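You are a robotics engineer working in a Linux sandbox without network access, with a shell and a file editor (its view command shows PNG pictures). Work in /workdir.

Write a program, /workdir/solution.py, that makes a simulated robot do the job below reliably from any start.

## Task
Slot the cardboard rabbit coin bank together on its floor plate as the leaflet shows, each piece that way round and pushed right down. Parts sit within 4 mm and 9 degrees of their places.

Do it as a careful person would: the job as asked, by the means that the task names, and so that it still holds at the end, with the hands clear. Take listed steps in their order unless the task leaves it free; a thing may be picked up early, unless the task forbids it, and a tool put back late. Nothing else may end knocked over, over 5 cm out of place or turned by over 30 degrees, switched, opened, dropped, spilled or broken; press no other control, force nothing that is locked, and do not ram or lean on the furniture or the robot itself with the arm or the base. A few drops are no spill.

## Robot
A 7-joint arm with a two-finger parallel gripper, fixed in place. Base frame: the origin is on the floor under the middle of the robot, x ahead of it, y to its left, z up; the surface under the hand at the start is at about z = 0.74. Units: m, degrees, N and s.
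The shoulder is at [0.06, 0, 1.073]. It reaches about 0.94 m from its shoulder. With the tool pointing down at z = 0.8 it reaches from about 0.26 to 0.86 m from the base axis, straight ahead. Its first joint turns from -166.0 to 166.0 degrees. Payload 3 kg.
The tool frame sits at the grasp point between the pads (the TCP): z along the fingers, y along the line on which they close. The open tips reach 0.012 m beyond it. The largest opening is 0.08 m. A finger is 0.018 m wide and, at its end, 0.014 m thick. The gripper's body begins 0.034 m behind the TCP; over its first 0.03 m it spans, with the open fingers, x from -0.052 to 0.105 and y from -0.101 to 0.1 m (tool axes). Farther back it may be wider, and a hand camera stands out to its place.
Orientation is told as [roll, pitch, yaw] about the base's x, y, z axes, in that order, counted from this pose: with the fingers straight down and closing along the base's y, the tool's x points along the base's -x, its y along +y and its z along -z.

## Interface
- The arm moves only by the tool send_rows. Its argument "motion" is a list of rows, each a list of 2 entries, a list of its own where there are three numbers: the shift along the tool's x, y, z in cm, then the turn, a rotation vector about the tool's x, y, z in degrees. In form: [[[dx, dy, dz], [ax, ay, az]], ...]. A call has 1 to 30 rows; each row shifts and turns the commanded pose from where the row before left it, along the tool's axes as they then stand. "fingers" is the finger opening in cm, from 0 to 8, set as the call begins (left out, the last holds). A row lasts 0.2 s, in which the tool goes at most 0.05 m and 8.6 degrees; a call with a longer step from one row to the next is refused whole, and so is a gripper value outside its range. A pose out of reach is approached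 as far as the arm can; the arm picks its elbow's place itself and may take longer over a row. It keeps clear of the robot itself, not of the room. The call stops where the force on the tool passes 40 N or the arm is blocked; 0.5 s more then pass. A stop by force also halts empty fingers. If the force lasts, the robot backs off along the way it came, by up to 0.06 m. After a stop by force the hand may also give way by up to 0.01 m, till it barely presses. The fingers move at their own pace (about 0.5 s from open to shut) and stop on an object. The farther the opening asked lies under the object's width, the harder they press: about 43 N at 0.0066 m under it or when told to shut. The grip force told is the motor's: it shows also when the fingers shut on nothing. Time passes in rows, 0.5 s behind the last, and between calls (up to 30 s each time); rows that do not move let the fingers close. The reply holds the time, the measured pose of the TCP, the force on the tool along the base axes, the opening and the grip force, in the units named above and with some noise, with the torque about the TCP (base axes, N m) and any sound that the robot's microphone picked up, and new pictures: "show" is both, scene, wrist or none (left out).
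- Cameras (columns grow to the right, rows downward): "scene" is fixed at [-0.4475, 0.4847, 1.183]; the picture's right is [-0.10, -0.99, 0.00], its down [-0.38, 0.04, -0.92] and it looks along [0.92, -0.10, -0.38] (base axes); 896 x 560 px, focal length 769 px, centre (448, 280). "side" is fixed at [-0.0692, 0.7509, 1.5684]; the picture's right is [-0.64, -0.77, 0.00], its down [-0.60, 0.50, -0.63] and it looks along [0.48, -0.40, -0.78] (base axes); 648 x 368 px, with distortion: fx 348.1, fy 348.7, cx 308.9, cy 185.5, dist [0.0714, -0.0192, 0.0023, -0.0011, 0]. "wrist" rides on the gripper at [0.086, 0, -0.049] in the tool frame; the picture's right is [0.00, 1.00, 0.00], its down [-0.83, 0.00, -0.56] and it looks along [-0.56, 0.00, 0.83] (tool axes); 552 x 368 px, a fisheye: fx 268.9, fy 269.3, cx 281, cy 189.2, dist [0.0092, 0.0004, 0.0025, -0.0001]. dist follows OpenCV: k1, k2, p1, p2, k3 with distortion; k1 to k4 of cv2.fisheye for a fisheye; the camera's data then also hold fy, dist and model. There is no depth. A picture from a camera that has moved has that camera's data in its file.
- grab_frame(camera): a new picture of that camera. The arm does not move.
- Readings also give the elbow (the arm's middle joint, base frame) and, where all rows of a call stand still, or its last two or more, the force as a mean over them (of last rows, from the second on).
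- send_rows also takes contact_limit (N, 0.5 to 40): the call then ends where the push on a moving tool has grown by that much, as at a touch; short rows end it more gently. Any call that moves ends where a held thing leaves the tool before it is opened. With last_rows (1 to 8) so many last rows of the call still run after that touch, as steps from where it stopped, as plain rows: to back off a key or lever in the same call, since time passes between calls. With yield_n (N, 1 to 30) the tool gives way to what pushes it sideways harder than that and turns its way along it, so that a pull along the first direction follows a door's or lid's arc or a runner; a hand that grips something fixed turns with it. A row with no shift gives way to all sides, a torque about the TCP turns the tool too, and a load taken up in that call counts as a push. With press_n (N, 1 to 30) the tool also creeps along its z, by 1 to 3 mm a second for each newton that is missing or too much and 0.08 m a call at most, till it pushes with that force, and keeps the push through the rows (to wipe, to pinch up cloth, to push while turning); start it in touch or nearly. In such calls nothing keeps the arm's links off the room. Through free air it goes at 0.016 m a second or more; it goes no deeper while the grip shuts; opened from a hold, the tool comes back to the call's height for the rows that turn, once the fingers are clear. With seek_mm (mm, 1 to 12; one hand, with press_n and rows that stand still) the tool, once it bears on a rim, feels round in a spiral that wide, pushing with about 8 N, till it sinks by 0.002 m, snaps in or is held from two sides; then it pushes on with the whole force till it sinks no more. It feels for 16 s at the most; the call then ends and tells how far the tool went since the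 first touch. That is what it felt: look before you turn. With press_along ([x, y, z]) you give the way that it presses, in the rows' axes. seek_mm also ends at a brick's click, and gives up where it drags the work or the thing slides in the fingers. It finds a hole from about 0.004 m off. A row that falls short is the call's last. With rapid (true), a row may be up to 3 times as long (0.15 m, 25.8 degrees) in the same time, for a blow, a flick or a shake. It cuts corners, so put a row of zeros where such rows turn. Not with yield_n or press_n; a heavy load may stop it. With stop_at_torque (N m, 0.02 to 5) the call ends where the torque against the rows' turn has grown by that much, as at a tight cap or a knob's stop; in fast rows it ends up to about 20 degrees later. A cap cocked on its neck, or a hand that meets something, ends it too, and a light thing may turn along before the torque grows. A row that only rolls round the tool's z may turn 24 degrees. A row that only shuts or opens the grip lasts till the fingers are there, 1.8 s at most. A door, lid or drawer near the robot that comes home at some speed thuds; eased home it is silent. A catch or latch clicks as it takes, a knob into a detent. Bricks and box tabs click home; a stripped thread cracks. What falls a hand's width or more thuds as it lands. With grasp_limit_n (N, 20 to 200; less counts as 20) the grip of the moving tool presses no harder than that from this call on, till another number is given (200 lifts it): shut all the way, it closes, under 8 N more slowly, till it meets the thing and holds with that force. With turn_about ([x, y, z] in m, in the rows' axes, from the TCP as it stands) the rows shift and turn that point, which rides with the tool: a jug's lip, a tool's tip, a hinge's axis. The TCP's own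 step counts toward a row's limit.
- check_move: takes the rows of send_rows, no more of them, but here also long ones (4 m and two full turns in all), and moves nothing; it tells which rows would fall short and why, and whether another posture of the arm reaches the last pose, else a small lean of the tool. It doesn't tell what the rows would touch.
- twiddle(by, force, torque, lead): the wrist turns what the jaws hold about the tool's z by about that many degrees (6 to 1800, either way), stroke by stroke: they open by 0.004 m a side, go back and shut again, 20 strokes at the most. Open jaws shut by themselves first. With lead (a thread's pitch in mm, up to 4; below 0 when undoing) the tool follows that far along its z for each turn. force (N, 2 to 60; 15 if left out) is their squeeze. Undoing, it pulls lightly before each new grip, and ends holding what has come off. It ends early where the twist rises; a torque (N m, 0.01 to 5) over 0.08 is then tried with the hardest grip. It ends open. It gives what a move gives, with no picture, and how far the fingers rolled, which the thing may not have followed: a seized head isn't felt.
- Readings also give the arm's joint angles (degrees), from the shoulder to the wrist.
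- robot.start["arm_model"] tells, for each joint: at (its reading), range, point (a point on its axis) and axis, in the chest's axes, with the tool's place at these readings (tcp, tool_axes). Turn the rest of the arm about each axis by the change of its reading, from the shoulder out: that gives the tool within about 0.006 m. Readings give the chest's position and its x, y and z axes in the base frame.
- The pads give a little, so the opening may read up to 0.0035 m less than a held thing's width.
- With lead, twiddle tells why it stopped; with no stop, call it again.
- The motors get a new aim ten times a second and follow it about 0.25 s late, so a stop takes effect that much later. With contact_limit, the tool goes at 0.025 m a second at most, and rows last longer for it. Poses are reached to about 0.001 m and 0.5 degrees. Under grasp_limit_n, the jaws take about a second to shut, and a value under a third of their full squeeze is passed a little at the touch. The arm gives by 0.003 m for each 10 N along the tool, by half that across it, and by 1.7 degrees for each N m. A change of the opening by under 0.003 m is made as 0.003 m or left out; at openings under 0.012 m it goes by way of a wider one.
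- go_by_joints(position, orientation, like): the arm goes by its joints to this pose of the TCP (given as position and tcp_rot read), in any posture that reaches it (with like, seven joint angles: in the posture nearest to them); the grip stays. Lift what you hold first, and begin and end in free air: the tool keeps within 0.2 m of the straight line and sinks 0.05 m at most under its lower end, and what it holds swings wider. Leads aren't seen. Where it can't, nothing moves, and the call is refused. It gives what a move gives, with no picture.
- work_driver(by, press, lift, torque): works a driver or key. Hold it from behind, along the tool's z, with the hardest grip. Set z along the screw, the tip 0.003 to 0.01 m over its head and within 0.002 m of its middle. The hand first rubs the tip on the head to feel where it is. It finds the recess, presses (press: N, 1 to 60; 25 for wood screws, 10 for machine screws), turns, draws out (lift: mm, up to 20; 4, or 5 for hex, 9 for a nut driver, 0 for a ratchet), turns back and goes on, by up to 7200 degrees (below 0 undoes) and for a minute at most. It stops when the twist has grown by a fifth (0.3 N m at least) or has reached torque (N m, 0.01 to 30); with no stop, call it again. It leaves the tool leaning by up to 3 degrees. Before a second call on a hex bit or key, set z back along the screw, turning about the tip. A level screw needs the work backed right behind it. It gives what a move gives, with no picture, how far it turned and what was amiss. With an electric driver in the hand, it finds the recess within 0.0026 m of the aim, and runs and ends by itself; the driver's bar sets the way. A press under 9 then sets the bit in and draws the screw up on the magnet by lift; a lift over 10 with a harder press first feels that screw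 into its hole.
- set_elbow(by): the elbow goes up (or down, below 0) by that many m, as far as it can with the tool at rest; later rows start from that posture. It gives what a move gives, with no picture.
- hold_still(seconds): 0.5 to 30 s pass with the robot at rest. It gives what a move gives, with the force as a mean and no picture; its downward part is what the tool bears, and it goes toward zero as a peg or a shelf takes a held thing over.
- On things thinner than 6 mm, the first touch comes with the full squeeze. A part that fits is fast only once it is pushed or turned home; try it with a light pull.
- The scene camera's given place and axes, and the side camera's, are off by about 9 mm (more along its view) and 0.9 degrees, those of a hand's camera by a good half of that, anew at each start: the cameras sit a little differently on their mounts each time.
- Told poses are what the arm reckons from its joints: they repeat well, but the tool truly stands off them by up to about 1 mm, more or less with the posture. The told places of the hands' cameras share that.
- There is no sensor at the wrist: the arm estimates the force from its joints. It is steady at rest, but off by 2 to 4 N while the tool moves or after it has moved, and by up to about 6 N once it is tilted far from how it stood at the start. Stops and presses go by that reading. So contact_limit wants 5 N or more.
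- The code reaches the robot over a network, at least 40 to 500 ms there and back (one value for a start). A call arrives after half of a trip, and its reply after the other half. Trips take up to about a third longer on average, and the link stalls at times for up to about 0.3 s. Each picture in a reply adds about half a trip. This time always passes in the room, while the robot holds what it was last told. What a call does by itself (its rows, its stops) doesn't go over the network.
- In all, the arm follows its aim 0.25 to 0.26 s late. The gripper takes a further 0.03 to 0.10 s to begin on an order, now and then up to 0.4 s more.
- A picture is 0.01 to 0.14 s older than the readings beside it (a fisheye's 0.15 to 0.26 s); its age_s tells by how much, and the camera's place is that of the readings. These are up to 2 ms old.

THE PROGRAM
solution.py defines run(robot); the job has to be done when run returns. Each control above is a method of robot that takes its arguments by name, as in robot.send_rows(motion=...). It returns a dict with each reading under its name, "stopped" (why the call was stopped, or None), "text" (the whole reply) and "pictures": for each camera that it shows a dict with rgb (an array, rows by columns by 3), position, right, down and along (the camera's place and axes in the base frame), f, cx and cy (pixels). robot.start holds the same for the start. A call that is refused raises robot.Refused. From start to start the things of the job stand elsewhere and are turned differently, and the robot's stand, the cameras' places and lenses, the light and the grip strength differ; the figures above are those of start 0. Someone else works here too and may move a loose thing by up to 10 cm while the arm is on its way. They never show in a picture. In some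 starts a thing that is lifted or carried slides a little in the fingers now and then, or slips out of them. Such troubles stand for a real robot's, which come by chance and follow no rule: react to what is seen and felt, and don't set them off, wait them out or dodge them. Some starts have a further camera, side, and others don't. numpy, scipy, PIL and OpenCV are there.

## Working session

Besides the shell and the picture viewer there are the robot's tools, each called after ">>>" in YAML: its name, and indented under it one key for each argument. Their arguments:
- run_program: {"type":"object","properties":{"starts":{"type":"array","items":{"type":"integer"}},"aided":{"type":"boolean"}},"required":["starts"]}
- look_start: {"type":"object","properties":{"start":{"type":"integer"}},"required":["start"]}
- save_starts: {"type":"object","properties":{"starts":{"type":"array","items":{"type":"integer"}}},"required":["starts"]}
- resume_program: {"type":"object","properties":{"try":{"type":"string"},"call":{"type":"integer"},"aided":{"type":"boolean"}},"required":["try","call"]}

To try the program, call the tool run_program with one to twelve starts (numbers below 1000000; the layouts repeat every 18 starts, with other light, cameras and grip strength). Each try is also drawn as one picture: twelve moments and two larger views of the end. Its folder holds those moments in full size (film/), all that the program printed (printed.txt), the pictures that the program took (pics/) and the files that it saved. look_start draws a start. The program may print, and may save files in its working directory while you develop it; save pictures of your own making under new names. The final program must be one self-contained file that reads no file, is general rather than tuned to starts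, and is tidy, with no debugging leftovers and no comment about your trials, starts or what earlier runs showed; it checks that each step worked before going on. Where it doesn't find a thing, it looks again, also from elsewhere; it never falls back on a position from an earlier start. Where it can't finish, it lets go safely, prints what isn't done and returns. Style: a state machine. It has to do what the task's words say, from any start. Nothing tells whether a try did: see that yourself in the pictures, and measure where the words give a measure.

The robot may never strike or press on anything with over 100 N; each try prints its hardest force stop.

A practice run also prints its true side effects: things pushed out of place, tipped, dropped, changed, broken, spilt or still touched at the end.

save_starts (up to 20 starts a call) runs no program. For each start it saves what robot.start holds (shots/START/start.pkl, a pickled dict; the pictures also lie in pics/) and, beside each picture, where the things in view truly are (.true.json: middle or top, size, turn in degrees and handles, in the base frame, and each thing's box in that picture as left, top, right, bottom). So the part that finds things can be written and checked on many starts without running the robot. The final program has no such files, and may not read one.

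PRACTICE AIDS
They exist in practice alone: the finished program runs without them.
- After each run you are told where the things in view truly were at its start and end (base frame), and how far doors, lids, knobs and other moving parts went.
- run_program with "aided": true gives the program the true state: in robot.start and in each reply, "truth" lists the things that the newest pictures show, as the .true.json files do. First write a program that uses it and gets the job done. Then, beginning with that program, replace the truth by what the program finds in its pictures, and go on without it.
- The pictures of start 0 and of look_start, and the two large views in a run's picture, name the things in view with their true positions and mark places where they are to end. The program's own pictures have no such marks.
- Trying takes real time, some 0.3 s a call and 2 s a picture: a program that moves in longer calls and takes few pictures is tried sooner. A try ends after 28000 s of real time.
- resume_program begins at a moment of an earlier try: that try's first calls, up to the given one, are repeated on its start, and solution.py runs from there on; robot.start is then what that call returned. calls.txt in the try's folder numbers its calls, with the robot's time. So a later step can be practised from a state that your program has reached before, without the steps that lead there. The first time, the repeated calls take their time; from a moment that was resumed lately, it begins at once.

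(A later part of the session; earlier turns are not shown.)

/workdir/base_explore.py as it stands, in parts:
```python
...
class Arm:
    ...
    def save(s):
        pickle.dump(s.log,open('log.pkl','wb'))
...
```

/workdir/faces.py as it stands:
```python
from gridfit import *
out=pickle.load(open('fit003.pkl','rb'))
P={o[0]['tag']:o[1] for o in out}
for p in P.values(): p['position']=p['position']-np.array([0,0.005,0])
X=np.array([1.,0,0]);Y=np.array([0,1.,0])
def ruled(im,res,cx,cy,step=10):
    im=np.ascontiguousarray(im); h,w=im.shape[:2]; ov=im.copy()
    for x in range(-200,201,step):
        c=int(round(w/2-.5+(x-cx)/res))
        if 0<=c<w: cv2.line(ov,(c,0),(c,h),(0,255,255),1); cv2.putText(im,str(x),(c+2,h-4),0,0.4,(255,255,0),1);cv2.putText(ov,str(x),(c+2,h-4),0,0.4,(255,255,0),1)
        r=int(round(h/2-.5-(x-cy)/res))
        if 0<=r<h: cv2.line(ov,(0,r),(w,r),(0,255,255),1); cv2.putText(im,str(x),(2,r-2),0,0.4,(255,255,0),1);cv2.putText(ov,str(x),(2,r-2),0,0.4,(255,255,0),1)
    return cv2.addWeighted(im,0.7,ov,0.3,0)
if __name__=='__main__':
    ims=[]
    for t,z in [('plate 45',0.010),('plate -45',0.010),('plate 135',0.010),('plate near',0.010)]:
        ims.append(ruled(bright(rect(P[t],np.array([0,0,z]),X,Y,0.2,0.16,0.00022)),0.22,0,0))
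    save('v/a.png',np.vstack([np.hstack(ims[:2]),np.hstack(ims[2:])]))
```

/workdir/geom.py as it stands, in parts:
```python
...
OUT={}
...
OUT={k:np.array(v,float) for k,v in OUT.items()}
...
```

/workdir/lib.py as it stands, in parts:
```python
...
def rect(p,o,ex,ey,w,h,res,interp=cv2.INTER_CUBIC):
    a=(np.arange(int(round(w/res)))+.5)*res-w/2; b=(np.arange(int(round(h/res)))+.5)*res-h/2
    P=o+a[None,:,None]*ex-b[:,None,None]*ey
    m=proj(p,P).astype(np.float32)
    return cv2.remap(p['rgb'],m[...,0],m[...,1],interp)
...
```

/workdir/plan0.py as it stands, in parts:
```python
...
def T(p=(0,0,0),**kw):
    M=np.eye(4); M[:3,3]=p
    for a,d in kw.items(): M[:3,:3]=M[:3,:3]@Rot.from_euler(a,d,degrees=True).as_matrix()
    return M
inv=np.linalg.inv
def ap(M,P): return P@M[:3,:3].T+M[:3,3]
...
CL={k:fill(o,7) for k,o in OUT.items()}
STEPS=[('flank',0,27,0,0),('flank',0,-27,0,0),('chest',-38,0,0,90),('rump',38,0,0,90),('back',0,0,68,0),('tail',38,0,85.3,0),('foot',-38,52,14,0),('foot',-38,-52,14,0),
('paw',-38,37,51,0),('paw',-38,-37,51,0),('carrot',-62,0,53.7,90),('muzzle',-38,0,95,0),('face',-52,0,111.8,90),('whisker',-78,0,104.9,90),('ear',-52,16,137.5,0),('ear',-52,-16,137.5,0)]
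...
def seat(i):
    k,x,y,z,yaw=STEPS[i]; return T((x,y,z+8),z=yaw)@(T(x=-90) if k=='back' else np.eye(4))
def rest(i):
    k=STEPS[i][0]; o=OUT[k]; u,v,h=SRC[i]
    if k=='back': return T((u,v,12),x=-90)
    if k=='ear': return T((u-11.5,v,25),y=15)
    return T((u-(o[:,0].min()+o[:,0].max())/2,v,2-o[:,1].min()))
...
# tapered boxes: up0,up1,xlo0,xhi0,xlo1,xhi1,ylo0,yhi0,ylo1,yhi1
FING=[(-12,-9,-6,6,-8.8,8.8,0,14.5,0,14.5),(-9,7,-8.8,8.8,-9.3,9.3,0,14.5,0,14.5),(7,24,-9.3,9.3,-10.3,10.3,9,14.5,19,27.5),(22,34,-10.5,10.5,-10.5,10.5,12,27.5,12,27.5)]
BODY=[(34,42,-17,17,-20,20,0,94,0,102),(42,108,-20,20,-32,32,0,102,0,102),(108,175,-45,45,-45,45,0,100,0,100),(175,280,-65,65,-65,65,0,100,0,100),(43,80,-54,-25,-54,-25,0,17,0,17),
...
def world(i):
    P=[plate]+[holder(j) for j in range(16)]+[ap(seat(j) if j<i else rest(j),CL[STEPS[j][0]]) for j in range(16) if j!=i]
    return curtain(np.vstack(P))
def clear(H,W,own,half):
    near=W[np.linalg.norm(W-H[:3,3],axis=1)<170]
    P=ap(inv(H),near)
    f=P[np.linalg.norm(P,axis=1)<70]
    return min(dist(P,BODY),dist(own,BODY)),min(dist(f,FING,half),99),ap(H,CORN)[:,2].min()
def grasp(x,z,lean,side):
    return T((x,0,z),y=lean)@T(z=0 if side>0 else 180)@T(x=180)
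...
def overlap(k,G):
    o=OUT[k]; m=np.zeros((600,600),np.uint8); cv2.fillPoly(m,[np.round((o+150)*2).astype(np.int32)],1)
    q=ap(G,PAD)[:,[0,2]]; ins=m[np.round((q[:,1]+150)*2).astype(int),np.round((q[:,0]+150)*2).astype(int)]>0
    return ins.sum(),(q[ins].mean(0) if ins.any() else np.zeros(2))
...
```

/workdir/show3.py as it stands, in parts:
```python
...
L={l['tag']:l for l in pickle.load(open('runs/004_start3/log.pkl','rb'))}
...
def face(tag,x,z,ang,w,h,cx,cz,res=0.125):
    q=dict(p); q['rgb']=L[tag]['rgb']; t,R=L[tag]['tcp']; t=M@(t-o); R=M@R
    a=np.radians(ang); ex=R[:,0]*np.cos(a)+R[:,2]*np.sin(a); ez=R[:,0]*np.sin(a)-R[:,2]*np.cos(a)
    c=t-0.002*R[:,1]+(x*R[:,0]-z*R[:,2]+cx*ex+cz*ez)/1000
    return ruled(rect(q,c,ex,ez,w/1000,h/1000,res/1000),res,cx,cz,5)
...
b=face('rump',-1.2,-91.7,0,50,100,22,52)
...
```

```bash
cd /workdir && cat > plan1.py <<'EOF'
from plan0 import *
i=int(sys.argv[1]); k=STEPS[i][0]; o=OUT[k]; W=world(i); out=[]
leans,xs,zs,hs=eval(sys.argv[2])
for lean in leans:
  for x in xs:
    for z in zs:
      a,c=overlap(k,grasp(x,z,lean,1))
      if a<70 or a>270: continue
      for side in (1,-1):
        G=grasp(x,z,lean,side); own=ap(inv(G),CL[k])
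        c1=clear(rest(i)@G,W,own,2+5)
        if min(c1)<2: continue
        for h in hs:
          c2=clear(T((0,0,h))@seat(i)@G,W,own,2+2)
          out.append((min(c1+c2),x,z,lean,side,a,c[0],c1,c2,h))
for h in hs:
  print('==',k,'h',h)
  for amin in (70,100,130,160,200):
    for side in (1,-1):
      sel=[r for r in out if r[5]>=amin and r[-1]==h and r[4]==side]
      if sel:
        r=max(sel,key=lambda r:min(r[0],6)-0.02*abs(r[6])); print(amin,np.array(r[1:7]),np.array(r[7]),np.array(r[8]))
EOF
(python plan1.py 13 "((0,20,30,40,50,60,70),range(0,42,2),range(-4,20,2),(0,6,10))"; python plan1.py 5 "((0,20,30,40,50),range(8,44,2),range(0,18,2),(0,))") > /tmp/p1.txt 2>&1 & (python plan1.py 6 "((-20,-25,-30,-35,-40,-50),range(-32,-10,2),range(6,18,1),(0,4))"; python plan1.py 10 "((0,20,30,40,50),range(10,34,2),range(12,24,2),(0,4))") > /tmp/p2.txt 2>&1; wait; cat /tmp/p1.txt /tmp/p2.txt
```

```text
== whisker h 0
70 [26.   8.  40.   1.  72.  21.7] [34.4  7.   3. ] [10.2 -0.1 93.9]
70 [30.   4.  50.  -1.  87.  23.7] [34.8  3.5 12.3] [ 20.    3.2 103.2]
100 [ 28.    4.   30.    1.  109.   23.2] [29.9  2.9 12.6] [  5.1  -1.7 103.5]
100 [ 28.    4.   50.   -1.  104.   22.3] [33.2  3.6 12.3] [ 18.    2.  103.2]
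130 [ 24.    4.   30.    1.  148.   20.7] [25.9  2.6 12.6] [  1.1  -3.2 103.5]
130 [ 24.    4.   50.   -1.  140.   20.1] [30.2  3.5 12.3] [ 14.1  -0.3 103.2]
160 [ 20.   4.  30.   1. 176.  18.] [21.9  2.7 12.6] [ -1.2  -3.5 103.5]
160 [ 20.    4.   50.   -1.  168.   17.2] [27.1  3.7 12.3] [ 10.2  -3.  103.2]
200 [ 14.    4.   30.    1.  208.   11.8] [16.   2.7 12.6] [ -3.8  -5.1 103.5]
200 [ 10.    6.   60.   -1.  212.    6.3] [18.5  6.   2.7] [ 5.8 -3.4 93.6]
== whisker h 6
70 [26.   8.  40.   1.  72.  21.7] [34.4  7.   3. ] [13.4  2.3 99.9]
70 [28.   6.  50.  -1.  79.  22.4] [34.5  5.5 14.3] [ 18.7   4.1 111.2]
100 [ 26.    6.   30.    1.  101.   21.7] [27.9  4.7 14.6] [  7.8   0.1 111.5]
100 [ 28.    4.   50.   -1.  104.   22.3] [33.2  3.6 12.3] [ 18.2   3.8 109.2]
130 [ 24.    4.   30.    1.  148.   20.7] [25.9  2.6 12.6] [  5.1  -2.  109.5]
130 [ 24.    4.   50.   -1.  140.   20.1] [30.2  3.5 12.3] [ 14.3   0.7 109.2]
160 [ 22.    4.   30.    1.  162.   19.3] [23.9  2.9 12.6] [  4.1  -2.8 109.5]
160 [ 20.    4.   50.   -1.  168.   17.2] [27.1  3.7 12.3] [ 10.4  -1.7 109.2]
200 [ 10.    6.   20.    1.  208.    7.8] [ 5.4  4.7 14.7] [ -0.5  -4.7 111.6]
200 [ 10.    6.   60.   -1.  212.    6.3] [18.5  6.   2.7] [ 6.1 -3.4 99.6]
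== whisker h 10
70 [26.   8.  40.   1.  72.  21.7] [34.4  7.   3. ] [ 15.9   2.9 103.9]
70 [28.   6.  50.  -1.  79.  22.4] [34.5  5.5 14.3] [ 20.1   5.5 115.2]
100 [ 28.    4.   30.    1.  109.   23.2] [29.9  2.9 12.6] [ 10.6   1.6 113.5]
100 [ 28.    4.   50.   -1.  104.   22.3] [33.2  3.6 12.3] [ 19.3   5.  113.2]
130 [ 24.    4.   30.    1.  148.   20.7] [25.9  2.6 12.6] [  8.5  -1.3 113.5]
130 [ 24.    4.   50.   -1.  140.   20.1] [30.2  3.5 12.3] [ 15.7   2.3 113.2]
160 [ 22.    4.   30.    1.  162.   19.3] [23.9  2.9 12.6] [  7.5  -2.1 113.5]
160 [ 20.    4.   50.   -1.  168.   17.2] [27.1  3.7 12.3] [ 12.2  -0.  113.2]
200 [ 14.    4.   30.    1.  208.   11.8] [16.   2.7 12.6] [  3.5  -5.1 113.5]
200 [ 10.    6.   60.   -1.  212.    6.3] [18.5  6.   2.7] [  8.   -3.4 103.6]
== tail h 0
70 [20.  16.  30.   1.  73.  16.9] [ 7.3 20.1 36.1] [21.1  6.2 95.9]
70 [20.  16.  30.  -1.  73.  16.9] [ 7.3 20.1 36.1] [36.2  6.2 95.9]
100 [ 22.   14.   30.    1.  100.   19.6] [ 6.6 18.1 34.1] [18.5  7.9 93.9]
100 [ 22.   14.   30.   -1.  100.   19.6] [ 6.6 18.1 34.1] [35.5  7.9 93.9]
130 [ 22.   12.   30.    1.  136.   19.7] [ 4.9 16.1 32.1] [16.6  7.9 91.9]
130 [ 28.   10.   30.   -1.  146.   25.2] [ 6.1 14.1 30.1] [35.  13.9 89.9]
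160 [ 24.   10.   30.    1.  160.   21.9] [ 4.1 14.1 30.1] [14.1  9.9 89.9]
160 [ 32.    8.   30.   -1.  162.   28.8] [ 6.5 12.2 28.1] [35.3 17.9 87.9]
200 [ 30.    6.   30.    1.  202.   27.4] [ 3.5 10.1 26.1] [ 8.6 15.9 85.9]
200 [ 30.    6.   30.   -1.  202.   27.4] [ 3.7 10.1 26.1] [32.5 15.9 85.9]
== foot h 0
70 [-26.  12. -20.   1.  90. -23.] [21.2  4.8 14.7] [ 8.7  4.8 20.7]
70 [-26.  12. -20.  -1.  90. -23.] [18.9  4.8 14.7] [ 8.7  4.8 20.7]
100 [-20.   13.  -35.    1.  110.  -16.2] [ 6.6  5.9 15.7] [12.8  4.5 21.7]
100 [-22.   12.  -25.   -1.  115.  -18.9] [ 8.8  4.6 14.6] [ 8.1  4.5 20.6]
130 [-20.   11.  -35.    1.  139.  -16.5] [ 5.   3.9 13.7] [12.1  4.5 19.7]
130 [-24.   10.  -25.   -1.  133.  -21.1] [ 7.6  3.  12.6] [ 9.5  4.5 18.6]
160 [-18.   10.  -35.    1.  168.  -14.9] [ 5.2  2.8 12.7] [ 9.9  3.3 18.7]
160 [-20.    9.  -20.   -1.  175.  -17.9] [14.   2.1 11.7] [ 2.4  1.5 17.7]
200 [-16.    9.  -40.    1.  200.  -13.1] [ 2.1  2.2 12. ] [ 5.9  1.5 18. ]
200 [-12.    9.  -25.   -1.  221.  -10.1] [ 2.7  2.1 11.6] [-2.  -2.6 17.6]
== foot h 4
70 [-26.   13.  -20.    1.   73.  -22.8] [22.1  5.8 15.7] [10.7  4.8 25.7]
70 [-26.   13.  -20.   -1.   73.  -22.8] [19.8  5.8 15.7] [10.7  4.8 25.7]
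100 [-20.   13.  -35.    1.  110.  -16.2] [ 6.6  5.9 15.7] [14.   4.5 25.7]
100 [-22.   12.  -25.   -1.  115.  -18.9] [ 8.8  4.6 14.6] [ 9.7  4.5 24.6]
130 [-20.   11.  -35.    1.  139.  -16.5] [ 5.   3.9 13.7] [13.2  4.5 23.7]
130 [-24.   10.  -25.   -1.  133.  -21.1] [ 7.6  3.  12.6] [10.6  4.5 22.6]
160 [-18.   10.  -35.    1.  168.  -14.9] [ 5.2  2.8 12.7] [11.   3.3 22.7]
160 [-20.    9.  -20.   -1.  175.  -17.9] [14.   2.1 11.7] [ 3.5  1.7 21.7]
200 [-16.    9.  -40.    1.  200.  -13.1] [ 2.1  2.2 12. ] [ 9.9  1.5 22. ]
200 [-14.    9.  -20.   -1.  209.  -12.2] [12.   2.1 11.7] [-0.5 -2.4 21.7]
== carrot h 0
70 [18.  22.  30.   1.  89.  16.7] [ 9.  11.2 21.1] [ 9.3  2.  70.3]
70 [16.  22.  40.  -1.  77.  14.6] [ 7.1 11.5 21.5] [12.7  3.3 70.7]
100 [ 18.   20.   30.    1.  126.   16.5] [ 7.7  9.2 19.1] [ 8.2  0.9 68.3]
100 [ 16.   20.   40.   -1.  114.   14.3] [ 5.5  9.5 19.5] [12.   2.6 68.7]
130 [ 16.   18.   30.    1.  163.   14.7] [ 5.   7.1 17.1] [ 5.5  0.7 66.3]
130 [ 16.   18.   40.   -1.  158.   14.4] [ 3.9  7.5 17.5] [11.6  1.4 66.7]
160 [ 16.   18.   30.    1.  163.   14.7] [ 5.   7.1 17.1] [ 5.5  0.7 66.3]
160 [ 14.   16.   40.   -1.  194.   12.6] [ 3.7  5.6 15.5] [ 9.6  1.1 64.7]
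200 [ 16.   16.   30.    1.  203.   14.7] [ 4.2  5.1 15.1] [ 5.   0.5 64.3]
200 [ 16.   16.   30.   -1.  203.   14.7] [ 4.4  5.1 15.1] [ 5.   0.5 64.3]
== carrot h 4
70 [18.  22.  30.   1.  89.  16.7] [ 9.  11.2 21.1] [12.2  2.5 74.3]
70 [ 18.   20.   40.   -1.  118.   16.2] [ 4.2  9.5 19.5] [15.4  3.5 72.7]
100 [ 18.   20.   30.    1.  126.   16.5] [ 7.7  9.2 19.1] [10.8  2.2 72.3]
100 [ 18.   20.   40.   -1.  118.   16.2] [ 4.2  9.5 19.5] [15.4  3.5 72.7]
130 [ 18.   18.   30.    1.  165.   16.5] [ 6.4  7.2 17.1] [ 9.3  2.  70.3]
130 [ 16.   18.   40.   -1.  158.   14.4] [ 3.9  7.5 17.5] [12.7  3.3 70.7]
160 [ 18.   18.   30.    1.  165.   16.5] [ 6.4  7.2 17.1] [ 9.3  2.  70.3]
160 [ 16.   16.   40.   -1.  199.   14.6] [ 2.4  5.5 15.5] [12.   2.6 68.7]
200 [ 18.   16.   30.    1.  203.   16.6] [ 4.4  5.3 15.1] [ 8.2  0.9 68.3]
200 [ 14.   14.   40.   -1.  231.   12.5] [ 2.1  3.7 13.5] [ 9.7  1.2 66.7]
```

```bash
cd /workdir && cat > show4.py <<'EOF'
exec(open('show3.py').read().split("a=face(")[0])
def hand(tag,ax,off,w,h,cx,cz,res):
    q=dict(p); q['rgb']=L[tag]['rgb']; t,R=L[tag]['tcp']; t=M@(t-o); R=M@R
    ex=R[:,ax]; c=t+off*R[:,1-ax]/1000+(cx*ex-cz*R[:,2])/1000
    return ruled(rect(q,c,ex,-R[:,2],w/1000,h/1000,res/1000),res,cx,cz,5)
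save('v/b.png',np.hstack([hand('fing x',1,9,100,60,0,14,0.1),hand('fing y',0,-24,60,60,0,14,0.1)]))
EOF
python show4.py
```

```text
(no output)
```

View /workdir/v/b.png

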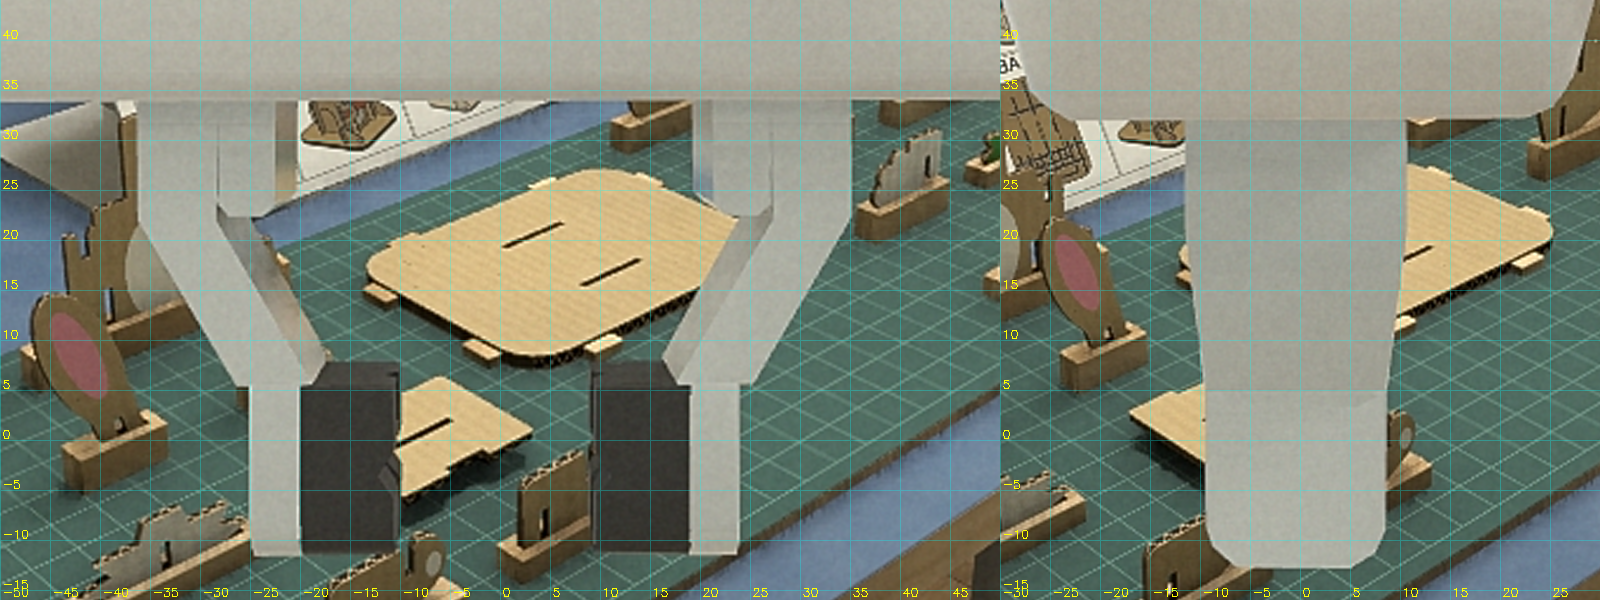

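```bash
cd /workdir && grep -n -i "force\|stopped\|block" runs/004_start3/printed.txt | grep -v " None " | head -20; tail -30 runs/004_start3/printed.txt | cut -c1-330
sed -i 's/(7,24,-9.3,9.3,-10.3,10.3,9,14.5,19,27.5),(22,34,-10.5,10.5,-10.5,10.5,12,27.5,12,27.5)/(6,22.5,-9,9,-10.5,10.5,7,15.7,17,26),(22,34,-10.5,10.5,-10.5,10.5,11,26,11,26)/' plan0.py
cat > reach.py <<'EOF'
from plan0 import *
LAY=[(.164,.503),(.214,.553),(.164,.553),(.164,.603),(.214,.603),(.114,.603),(.164,.653),(.114,.653),(.214,.653)]
def wrist(H,lay):
    o=np.array([lay[0]*1000-165,lay[1]*1000+80,747]); sh=np.array([42.4,42.4,1073])
    F=H[:3,3]+o-sh-211*H[:3,2]; a=F@H[:3,2]; return np.hypot(a,np.sqrt(F@F-a*a)-88)
G={0:[(0,68,0),(22,64,20),(22,64,40),(47,60,45),(55,45,55)],1:[(0,68,0),(22,64,20),(22,64,40),(47,60,45),(55,45,55)],2:[(0,104,0),(0,104,-20),(0,102,-40)],3:[(0,92,0),(0,92,-20),(-10,90,-40),(-25,82,-50)],
5:[(26,10,30)],6:[(-21,11,-30)],7:[(-21,11,-30)],8:[(-30,10,0)],9:[(-30,10,0)],10:[(22,21,20),(16,19,35),(52,14,0)],11:[(0,35,0)],12:[(0,35,0),(0,35,15)],13:[(28,4,50),(-28,4,-50)],14:[(7,58,0),(7,58,-15)],15:[(7,58,0),(7,58,-15)]}
np.set_printoptions(precision=0)
print(LAY)
for i,gs in G.items():
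    for g in gs:
        M=grasp(*g,1)
        print(STEPS[i][0],g,np.array([wrist(rest(i)@M,l) for l in LAY]),np.array([wrist(seat(i)@M,l) for l in LAY]))
EOF
python reach.py
```

```text
20:wrist_force: [-0.8, -0.5, -2.8]
21:mean force: [-0.65, -0.46, -2.88]
24:grasp_force: 24.9
go [0.6102 0.2143 0.861 ] err [ -9.5332  10.4466 -19.2   ] [-0.0837 -0.493  -2.9989] None [-1.0, 1.9, 0.5] [133.8, -81.4, -97.5, 113.5, -85.5, 79.7, -65.6] 318.3 0.0234 0.0
go [0.6102 0.2143 0.831 ] err [ -9.6332  10.5466 -18.8   ] [-0.0837 -0.493  -2.9989] None [-1.2, 2.5, 1.6] [134.5, -82.6, -100.6, 113.0, -87.8, 77.3, -65.3] 319.7 0.0234 0.1
grip 0.0 0.0035 25.0 [-2.6, 1.2, 2.3] [-0.4, 0.09, 0.1] [0.6003, 0.2244, 0.8123] None 320.7
go [0.6102 0.2143 0.861 ] err [ -9.3332  10.7466 -18.7   ] [-0.0148 -0.5656 -2.9986] None [-1.0, 1.6, -1.0] [133.9, -80.7, -97.8, 113.5, -84.9, 79.0, -65.6] 322.7 0.0035 24.4
go [0.6102 0.2143 1.    ] err [-10.4332  10.0466 -18.5   ] [-0.0837 -0.493  -2.9989] None [0.1, 2.6, -0.7] [132.3, -73.7, -84.3, 111.5, -73.3, 89.1, -67.5] 324.1 0.0035 25.1
go [0.5  0.05 1.08] err [-19.7  16.5 -19.6] [ 0.226  -0.5186 -2.9014] None [0.4, 0.7, -0.8] [94.6, -72.3, -64.7, 136.6, -60.0, 92.9, -11.1] 326.5 0.0035 25.3
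go [ 0.423  -0.2537  1.163 ] err [-35.2824  20.7583 -20.9301] [-0.0395 -0.3993 -2.9757] None [-0.1, 0.6, -1.9] [53.3, -70.3, -49.9, 137.8, -67.5, 108.1, 22.4] 329.2 0.0035 25.4
grip 0.0 0.0035 24.9 [-0.3, 0.9, -1.8] [-0.32, 0.03, 0.01] [0.3872, -0.2329, 1.1424] None 329.9

go [0.5  0.05 1.08] err [-19.4  15.3 -19.6] [ 0.1334 -0.4819 -2.801 ] None [-1.2, 1.1, 0.0] [94.3, -71.9, -64.8, 136.5, -59.8, 92.7, -11.4] 333.3 0.0035 25.0
go [0.8217 0.1867 0.947 ] err [-11.8581  -1.0762 -16.7   ] [-0.0806 -0.3515 -3.1995] None [0.6, 0.1, 0.0] [159.8, -79.2, -97.5, 57.5, -77.2, 89.3, -95.2] 336.0 0.0035 25.3
go [0.8217 0.1867 0.861 ] err [-11.5581  -0.7762 -17.5   ] [-0.0079 -0.2828 -3.1996] None [0.2, 1.6, 0.3] [159.8, -85.1, -101.6, 58.4, -79.9, 82.6, -94.7] 337.3 0.0035 25.1
grip 4 0.0395 0.1 [0.3, 1.3, 0.3] [-0.2, 0.06, -0.04] [0.81, 0.1859, 0.8435] None 339.0
go [0.8217 0.1867 0.997 ] err [-12.1581  -0.3762 -17.4   ] [-0.0079 -0.2828 -3.1996] None [0.0, 1.7, 0.7] [161.6, -76.5, -94.9, 53.8, -76.4, 93.9, -96.5] 340.4 0.0395 0.1
go [0.5  0.05 1.08] err [-19.9  16.3 -20.3] [ 0.061  -0.6681 -2.7015] None [0.1, 0.8, -0.5] [94.2, -71.7, -64.8, 136.8, -59.9, 92.3, -11.5] 342.8 0.0395 0.3
go [0.56   0.1513 0.96  ] err [-14.2286  13.0791 -19.    ] [-0.0143 -0.5656 -2.8986] None [-2.3, 0.3, 0.8] [117.8, -76.8, -84.4, 127.5, -76.7, 86.1, -66.5] 345.1 0.0234 0.0
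go [0.56   0.1513 0.809 ] err [-12.3286  13.5791 -19.4   ] [-0.0107 -0.4242 -2.8992] None [-0.1, 1.9, 0.6] [121.3, -83.6, -102.4, 126.5, -92.6, 76.1, -64.6] 346.5 0.0234 0.1
go [0.56   0.1513 0.779 ] err [-12.3286  13.0791 -18.9   ] [-0.0143 -0.5656 -2.8986] None [-1.1, 2.1, 2.1] [123.4, -81.5, -107.3, 125.2, -93.4, 70.8, -64.1] 347.9 0.0234 0.0
grip 0.0 0.0154 24.9 [0.0, 2.6, 2.1] [-0.11, -0.02, 0.41] [0.5479, 0.1648, 0.7602] None 348.9
go [0.56   0.1513 0.809 ] err [-13.4286  13.3791 -19.    ] [-0.0798 -0.4936 -2.0989] None [-2.0, 2.9, -10.6] [122.2, -79.3, -104.0, 126.7, -90.1, 72.4, -65.2] 350.9 0.0154 24.5
go [0.56   0.1513 1.    ] err [-13.5286  13.2791 -17.3   ] [-0.0118 -0.5656 -2.3986] None [-4.9, -2.8, -2.4] [117.2, -72.3, -80.6, 126.0, -70.8, 86.7, -68.4] 352.5 0.0046 4.1
go [0.5  0.05 1.08] err [-20.   15.3 -19.4] [ 0.1342 -0.4817 -2.601 ] None [-0.1, 1.1, -1.6] [91.6, -67.0, -64.8, 137.2, -56.8, 88.5, -13.7] 354.9 0.0035 24.3
go [ 0.4226 -0.2634  1.1389] err [-35.9872  20.7849 -20.6203] [-0.0331 -0.2994 -3.0757] None [0.1, 0.1, 0.3] [48.4, -67.2, -52.3, 140.3, -67.6, 101.6, 20.7] 357.5 0.0035 25.1
grip 0.0 0.0035 24.6 [0.0, 0.0, 0.4] [-0.15, 0.15, -0.02] [0.3866, -0.2426, 1.1183] None 358.2

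go [0.5  0.05 1.08] err [-19.3  15.9 -19.5] [ 0.0768 -0.3523 -2.8005] None [-0.9, -0.2, -0.3] [91.9, -67.0, -64.9, 136.9, -56.7, 88.6, -13.4] 360.9 0.0035 24.7
go [0.9065 0.1018 0.947 ] err [-53.8109  -7.4234  -5.1   ] [ 0.2383 -0.5865 -8.8989] None [-0.3, 0.7, 0.4] [163.8, -83.2, -91.0, 38.3, -85.0, 94.2, -103.8] 363.9 0.0035 24.9
go [0.9065 0.1018 0.809 ] err [-52.8109  -7.2234  -5.    ] [ 0.3144 -0.5214 -8.8994] None [0.1, 0.9, -0.2] [163.9, -93.2, -95.8, 38.4, -87.4, 83.3, -103.8] 365.4 0.0035 25.2
grip 4 0.0395 0.0 [0.2, 0.8, 0.1] [-0.17, 0.01, -0.02] [0.8537, 0.0946, 0.804] None 366.4
go [0.9065 0.1018 0.997 ] err [-55.5109  -7.9234 -33.1   ] [ 0.3166 -0.52   -8.3994] None [0.3, 1.3, 0.8] [164.4, -80.9, -92.2, 37.1, -82.7, 95.4, -104.9] 368.1 0.0395 0.2
[(0.164, 0.503), (0.214, 0.553), (0.164, 0.553), (0.164, 0.603), (0.214, 0.603), (0.114, 0.603), (0.164, 0.653), (0.114, 0.653), (0.214, 0.653)]
flank (0, 68, 0) [575. 607. 622. 669. 656. 686. 717. 733. 704.] [483. 531. 533. 582. 581. 587. 632. 637. 631.]
flank (22, 64, 20) [551. 591. 599. 648. 640. 659. 697. 707. 690.] [485. 540. 534. 584. 589. 582. 634. 632. 639.]
flank (22, 64, 40) [545. 590. 594. 643. 639. 650. 692. 699. 689.] [498. 558. 547. 596. 606. 589. 644. 638. 654.]
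flank (47, 60, 45) [544. 592. 593. 642. 641. 647. 692. 696. 691.] [510. 572. 558. 606. 619. 596. 654. 645. 666.]
flank (55, 45, 55) [552. 601. 600. 649. 650. 651. 698. 700. 699.] [528. 591. 575. 621. 637. 610. 669. 658. 683.]
flank (0, 68, 0) [638. 658. 681. 725. 703. 749. 770. 793. 749.] [429. 477. 479. 529. 527. 534. 578. 583. 577.]
flank (22, 64, 20) [597. 625. 643. 689. 672. 709. 735. 754. 719.] [431. 487. 481. 530. 536. 528. 580. 578. 586.]
flank (22, 64, 40) [581. 612. 627. 674. 660. 691. 721. 737. 708.] [446. 506. 494. 543. 554. 536. 592. 585. 602.]
flank (47, 60, 45) [571. 606. 618. 666. 654. 680. 713. 727. 703.] [459. 521. 506. 554. 568. 544. 602. 592. 615.]
flank (55, 45, 55) [572. 609. 619. 666. 657. 679. 714. 726. 705.] [479. 542. 525. 571. 587. 558. 618. 606. 633.]
chest (0, 104, 0) [549. 610. 597. 646. 658. 638. 696. 688. 706.] [459. 503. 508. 558. 553. 566. 607. 615. 603.]
chest (0, 104, -20) [537. 594. 587. 636. 643. 633. 686. 683. 692.] [395. 439. 444. 494. 489. 502. 543. 551. 538.]
chest (0, 102, -40) [536. 588. 586. 635. 638. 636. 685. 686. 688.] [362. 404. 409. 457. 452. 466. 505. 513. 501.]
rump (0, 92, 0) [594. 660. 640. 686. 706. 669. 733. 717. 751.] [453. 505. 503. 553. 554. 555. 603. 605. 604.]
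rump (0, 92, -20) [569. 633. 616. 664. 680. 651. 712. 700. 727.] [390. 441. 440. 489. 491. 492. 539. 541. 540.]
rump (-10, 90, -40) [554. 615. 602. 651. 662. 642. 699. 692. 710.] [350. 399. 397. 445. 447. 447. 493. 496. 495.]
rump (-25, 82, -50) [551. 610. 600. 648. 658. 643. 697. 692. 706.] [341. 387. 386. 431. 433. 433. 478. 480. 479.]
tail (26, 10, 30) [395. 436. 443. 491. 484. 502. 539. 549. 533.] [469. 530. 517. 566. 578. 558. 615. 608. 626.]
foot (-21, 11, -30) [420. 430. 458. 498. 473. 527. 540. 567. 516.] [550. 583. 596. 643. 631. 659. 691. 706. 679.]
foot (-21, 11, -30) [488. 489. 522. 558. 527. 592. 596. 628. 567.] [454. 484. 500. 546. 531. 564. 593. 610. 579.]
paw (-30, 10, 0) [316. 377. 364. 411. 424. 404. 459. 452. 471.] [502. 545. 551. 600. 594. 610. 650. 659. 644.]
paw (-30, 10, 0) [348. 414. 392. 437. 457. 421. 483. 468. 502.] [430. 471. 479. 528. 521. 539. 577. 587. 570.]
carrot (22, 21, 20) [445. 468. 488. 532. 514. 554. 577. 597. 561.] [561. 604. 610. 660. 654. 668. 709. 717. 704.]
carrot (16, 19, 35) [436. 463. 480. 524. 509. 544. 570. 588. 556.] [614. 658. 663. 713. 708. 721. 762. 770. 758.]
carrot (52, 14, 0) [460. 480. 502. 546. 525. 569. 590. 613. 571.] [515. 558. 565. 614. 608. 623. 663. 672. 658.]
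muzzle (0, 35, 0) [490. 523. 537. 584. 571. 601. 632. 647. 620.] [459. 504. 509. 558. 554. 566. 608. 615. 604.]
face (0, 35, 0) [555. 574. 597. 641. 619. 666. 685. 708. 664.] [463. 506. 512. 561. 556. 570. 610. 619. 605.]
face (0, 35, 15) [530. 553. 574. 619. 599. 641. 664. 685. 646.] [521. 565. 570. 619. 614. 628. 669. 676. 664.]
whisker (28, 4, 50) [574. 643. 609. 646. 678. 616. 685. 656. 715.] [683. 727. 732. 782. 776. 790. 831. 839. 826.]
whisker (-28, 4, -50) [409. 465. 456. 502. 511. 498. 550. 546. 558.] [338. 376. 384. 430. 423. 441. 477. 488. 470.]
ear (7, 58, 0) [492. 557. 539. 586. 603. 573. 634. 621. 650.] [484. 527. 532. 581. 577. 590. 630. 638. 626.]
ear (7, 58, -15) [475. 537. 523. 571. 585. 562. 620. 611. 633.] [494. 532. 542. 590. 581. 603. 639. 651. 630.]
ear (7, 58, 0) [528. 596. 572. 617. 639. 598. 663. 645. 684.] [453. 496. 501. 550. 545. 559. 599. 607. 594.]
ear (7, 58, -15) [503. 570. 549. 596. 615. 580. 643. 628. 661.] [464. 501. 512. 560. 550. 573. 608. 620. 599.]
```

View /workdir/v/wsheet.png

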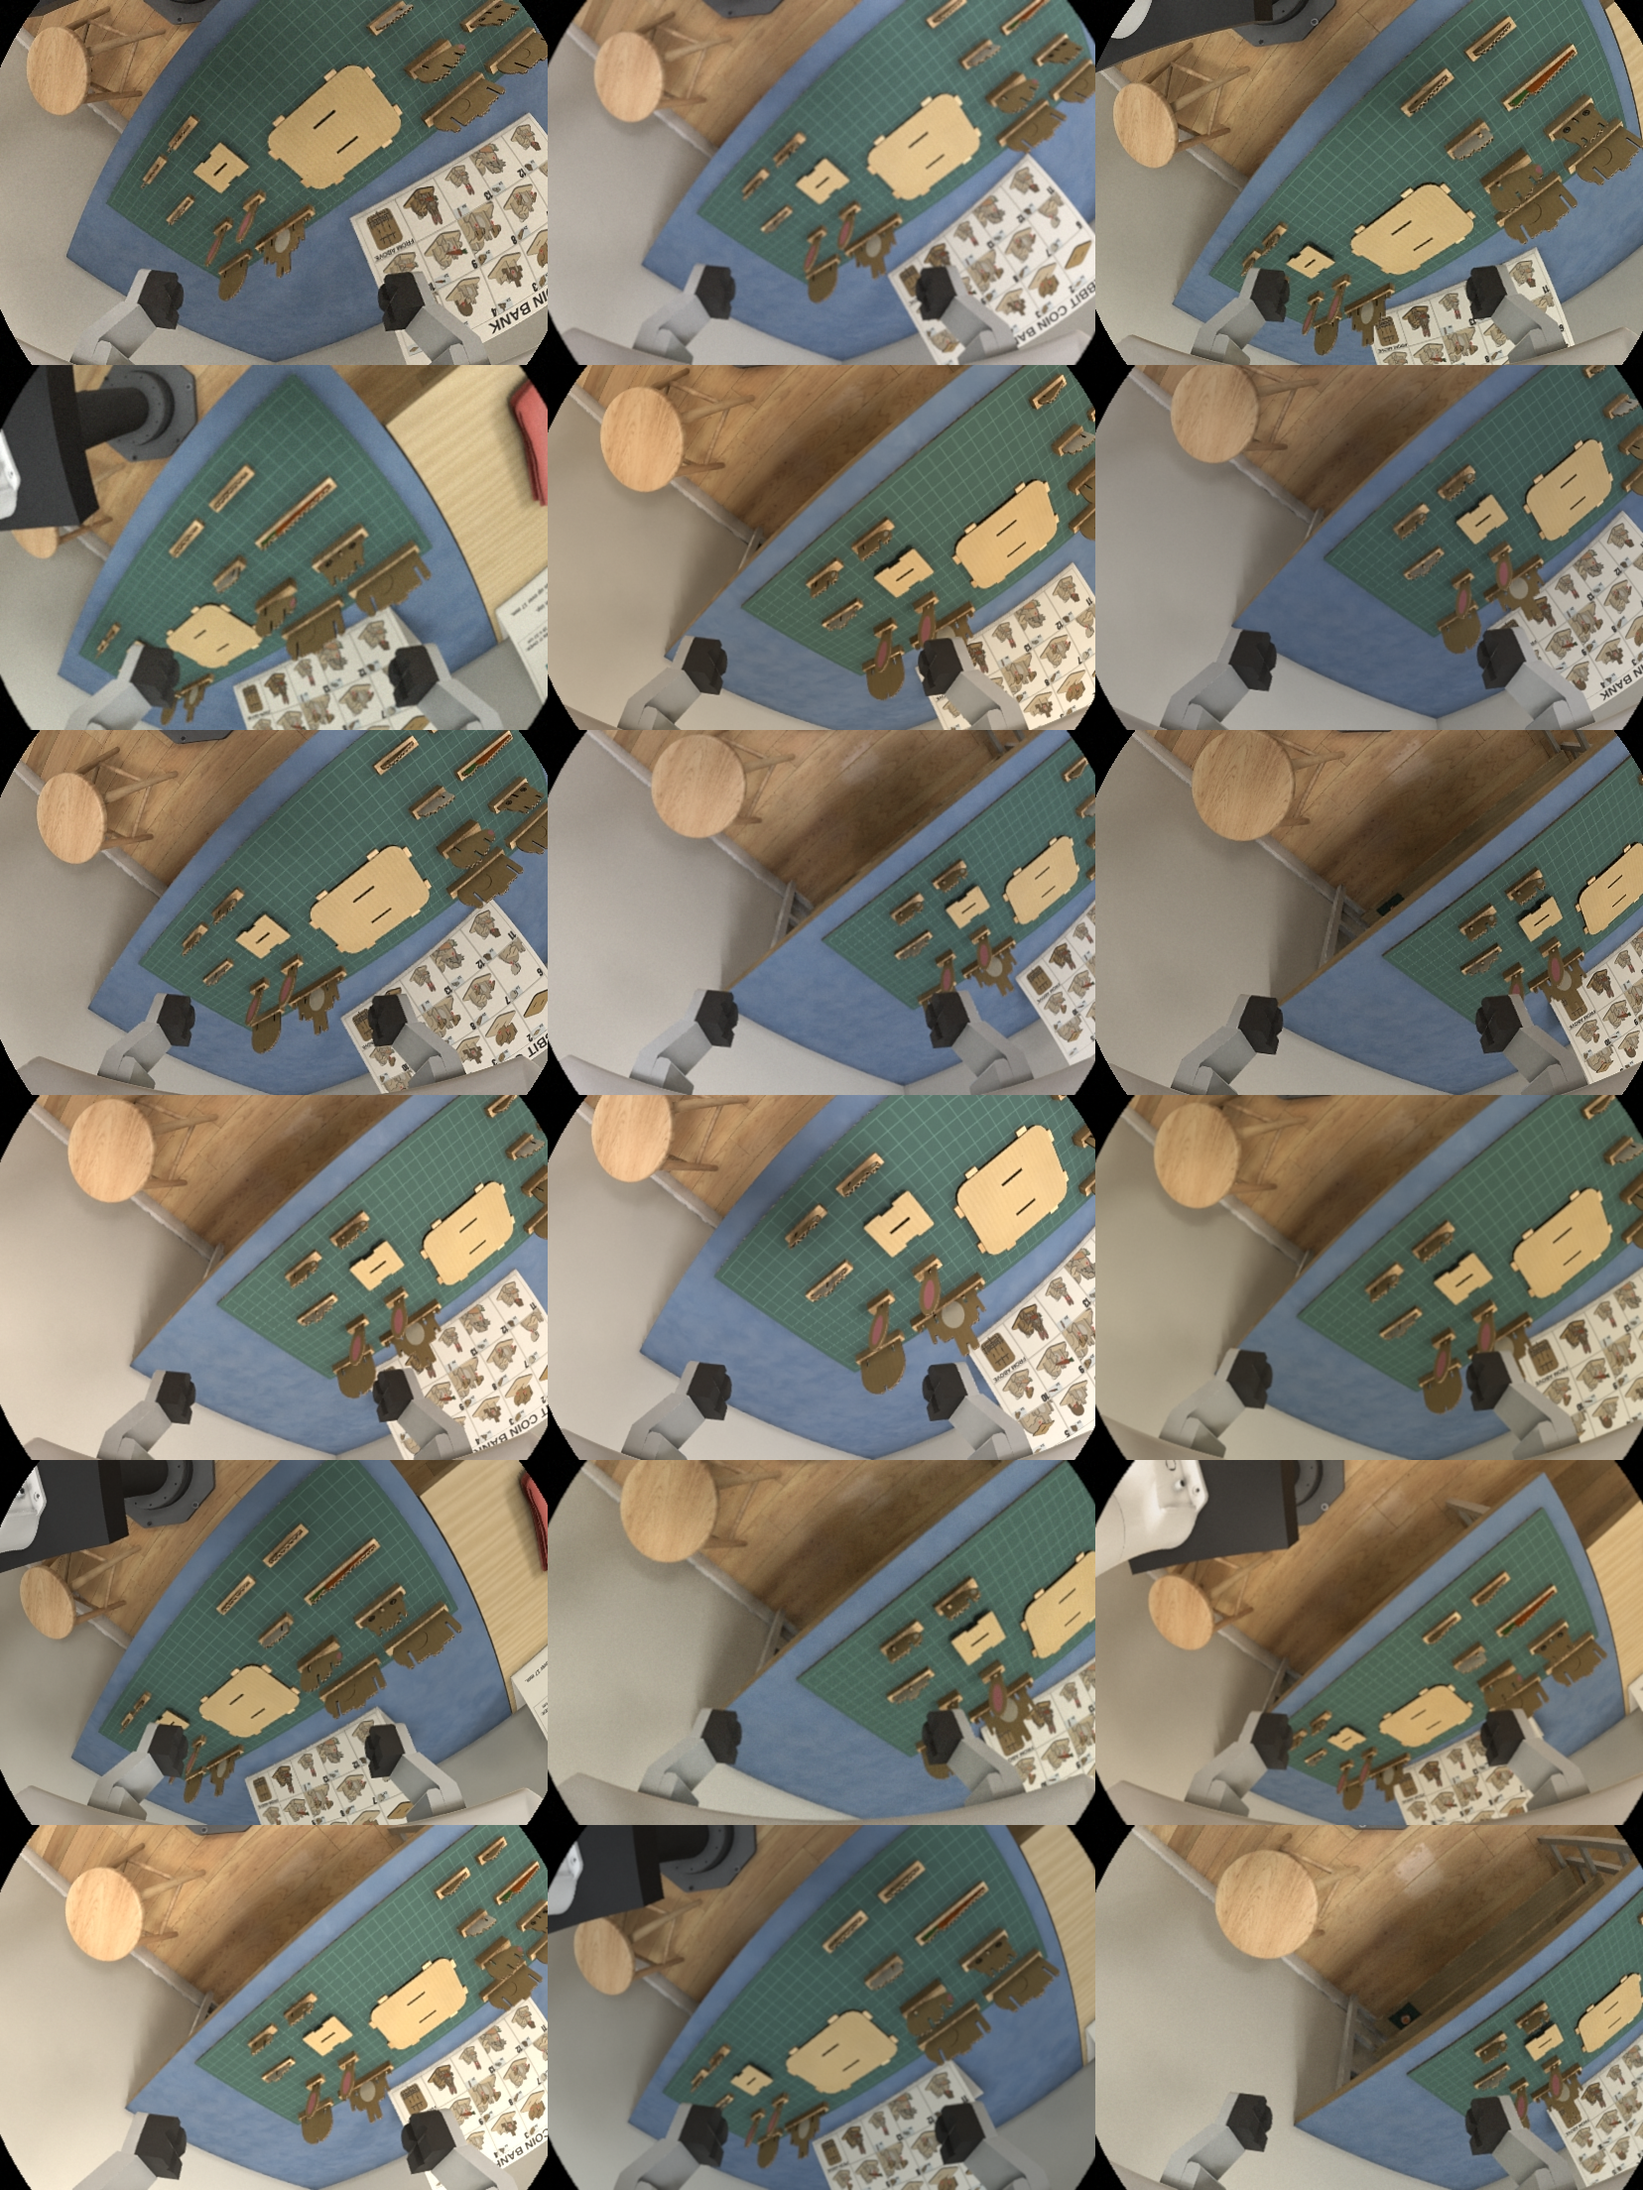

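```bash
cd /workdir && python - <<'EOF'
from lib import *
L={l['tag']:l for l in pickle.load(open('runs/004_start3/log.pkl','rb'))}
ims=[np.vstack([L[n+' '+s]['rgb'][:,176:386] for s in ('gripped','lifted')]) for n in ('chest','rump','flank','ear','muzzle','face','tail','carrot','foot')]
save('v/a.png',np.hstack(ims))
EOF
```

```text
(no output)
```

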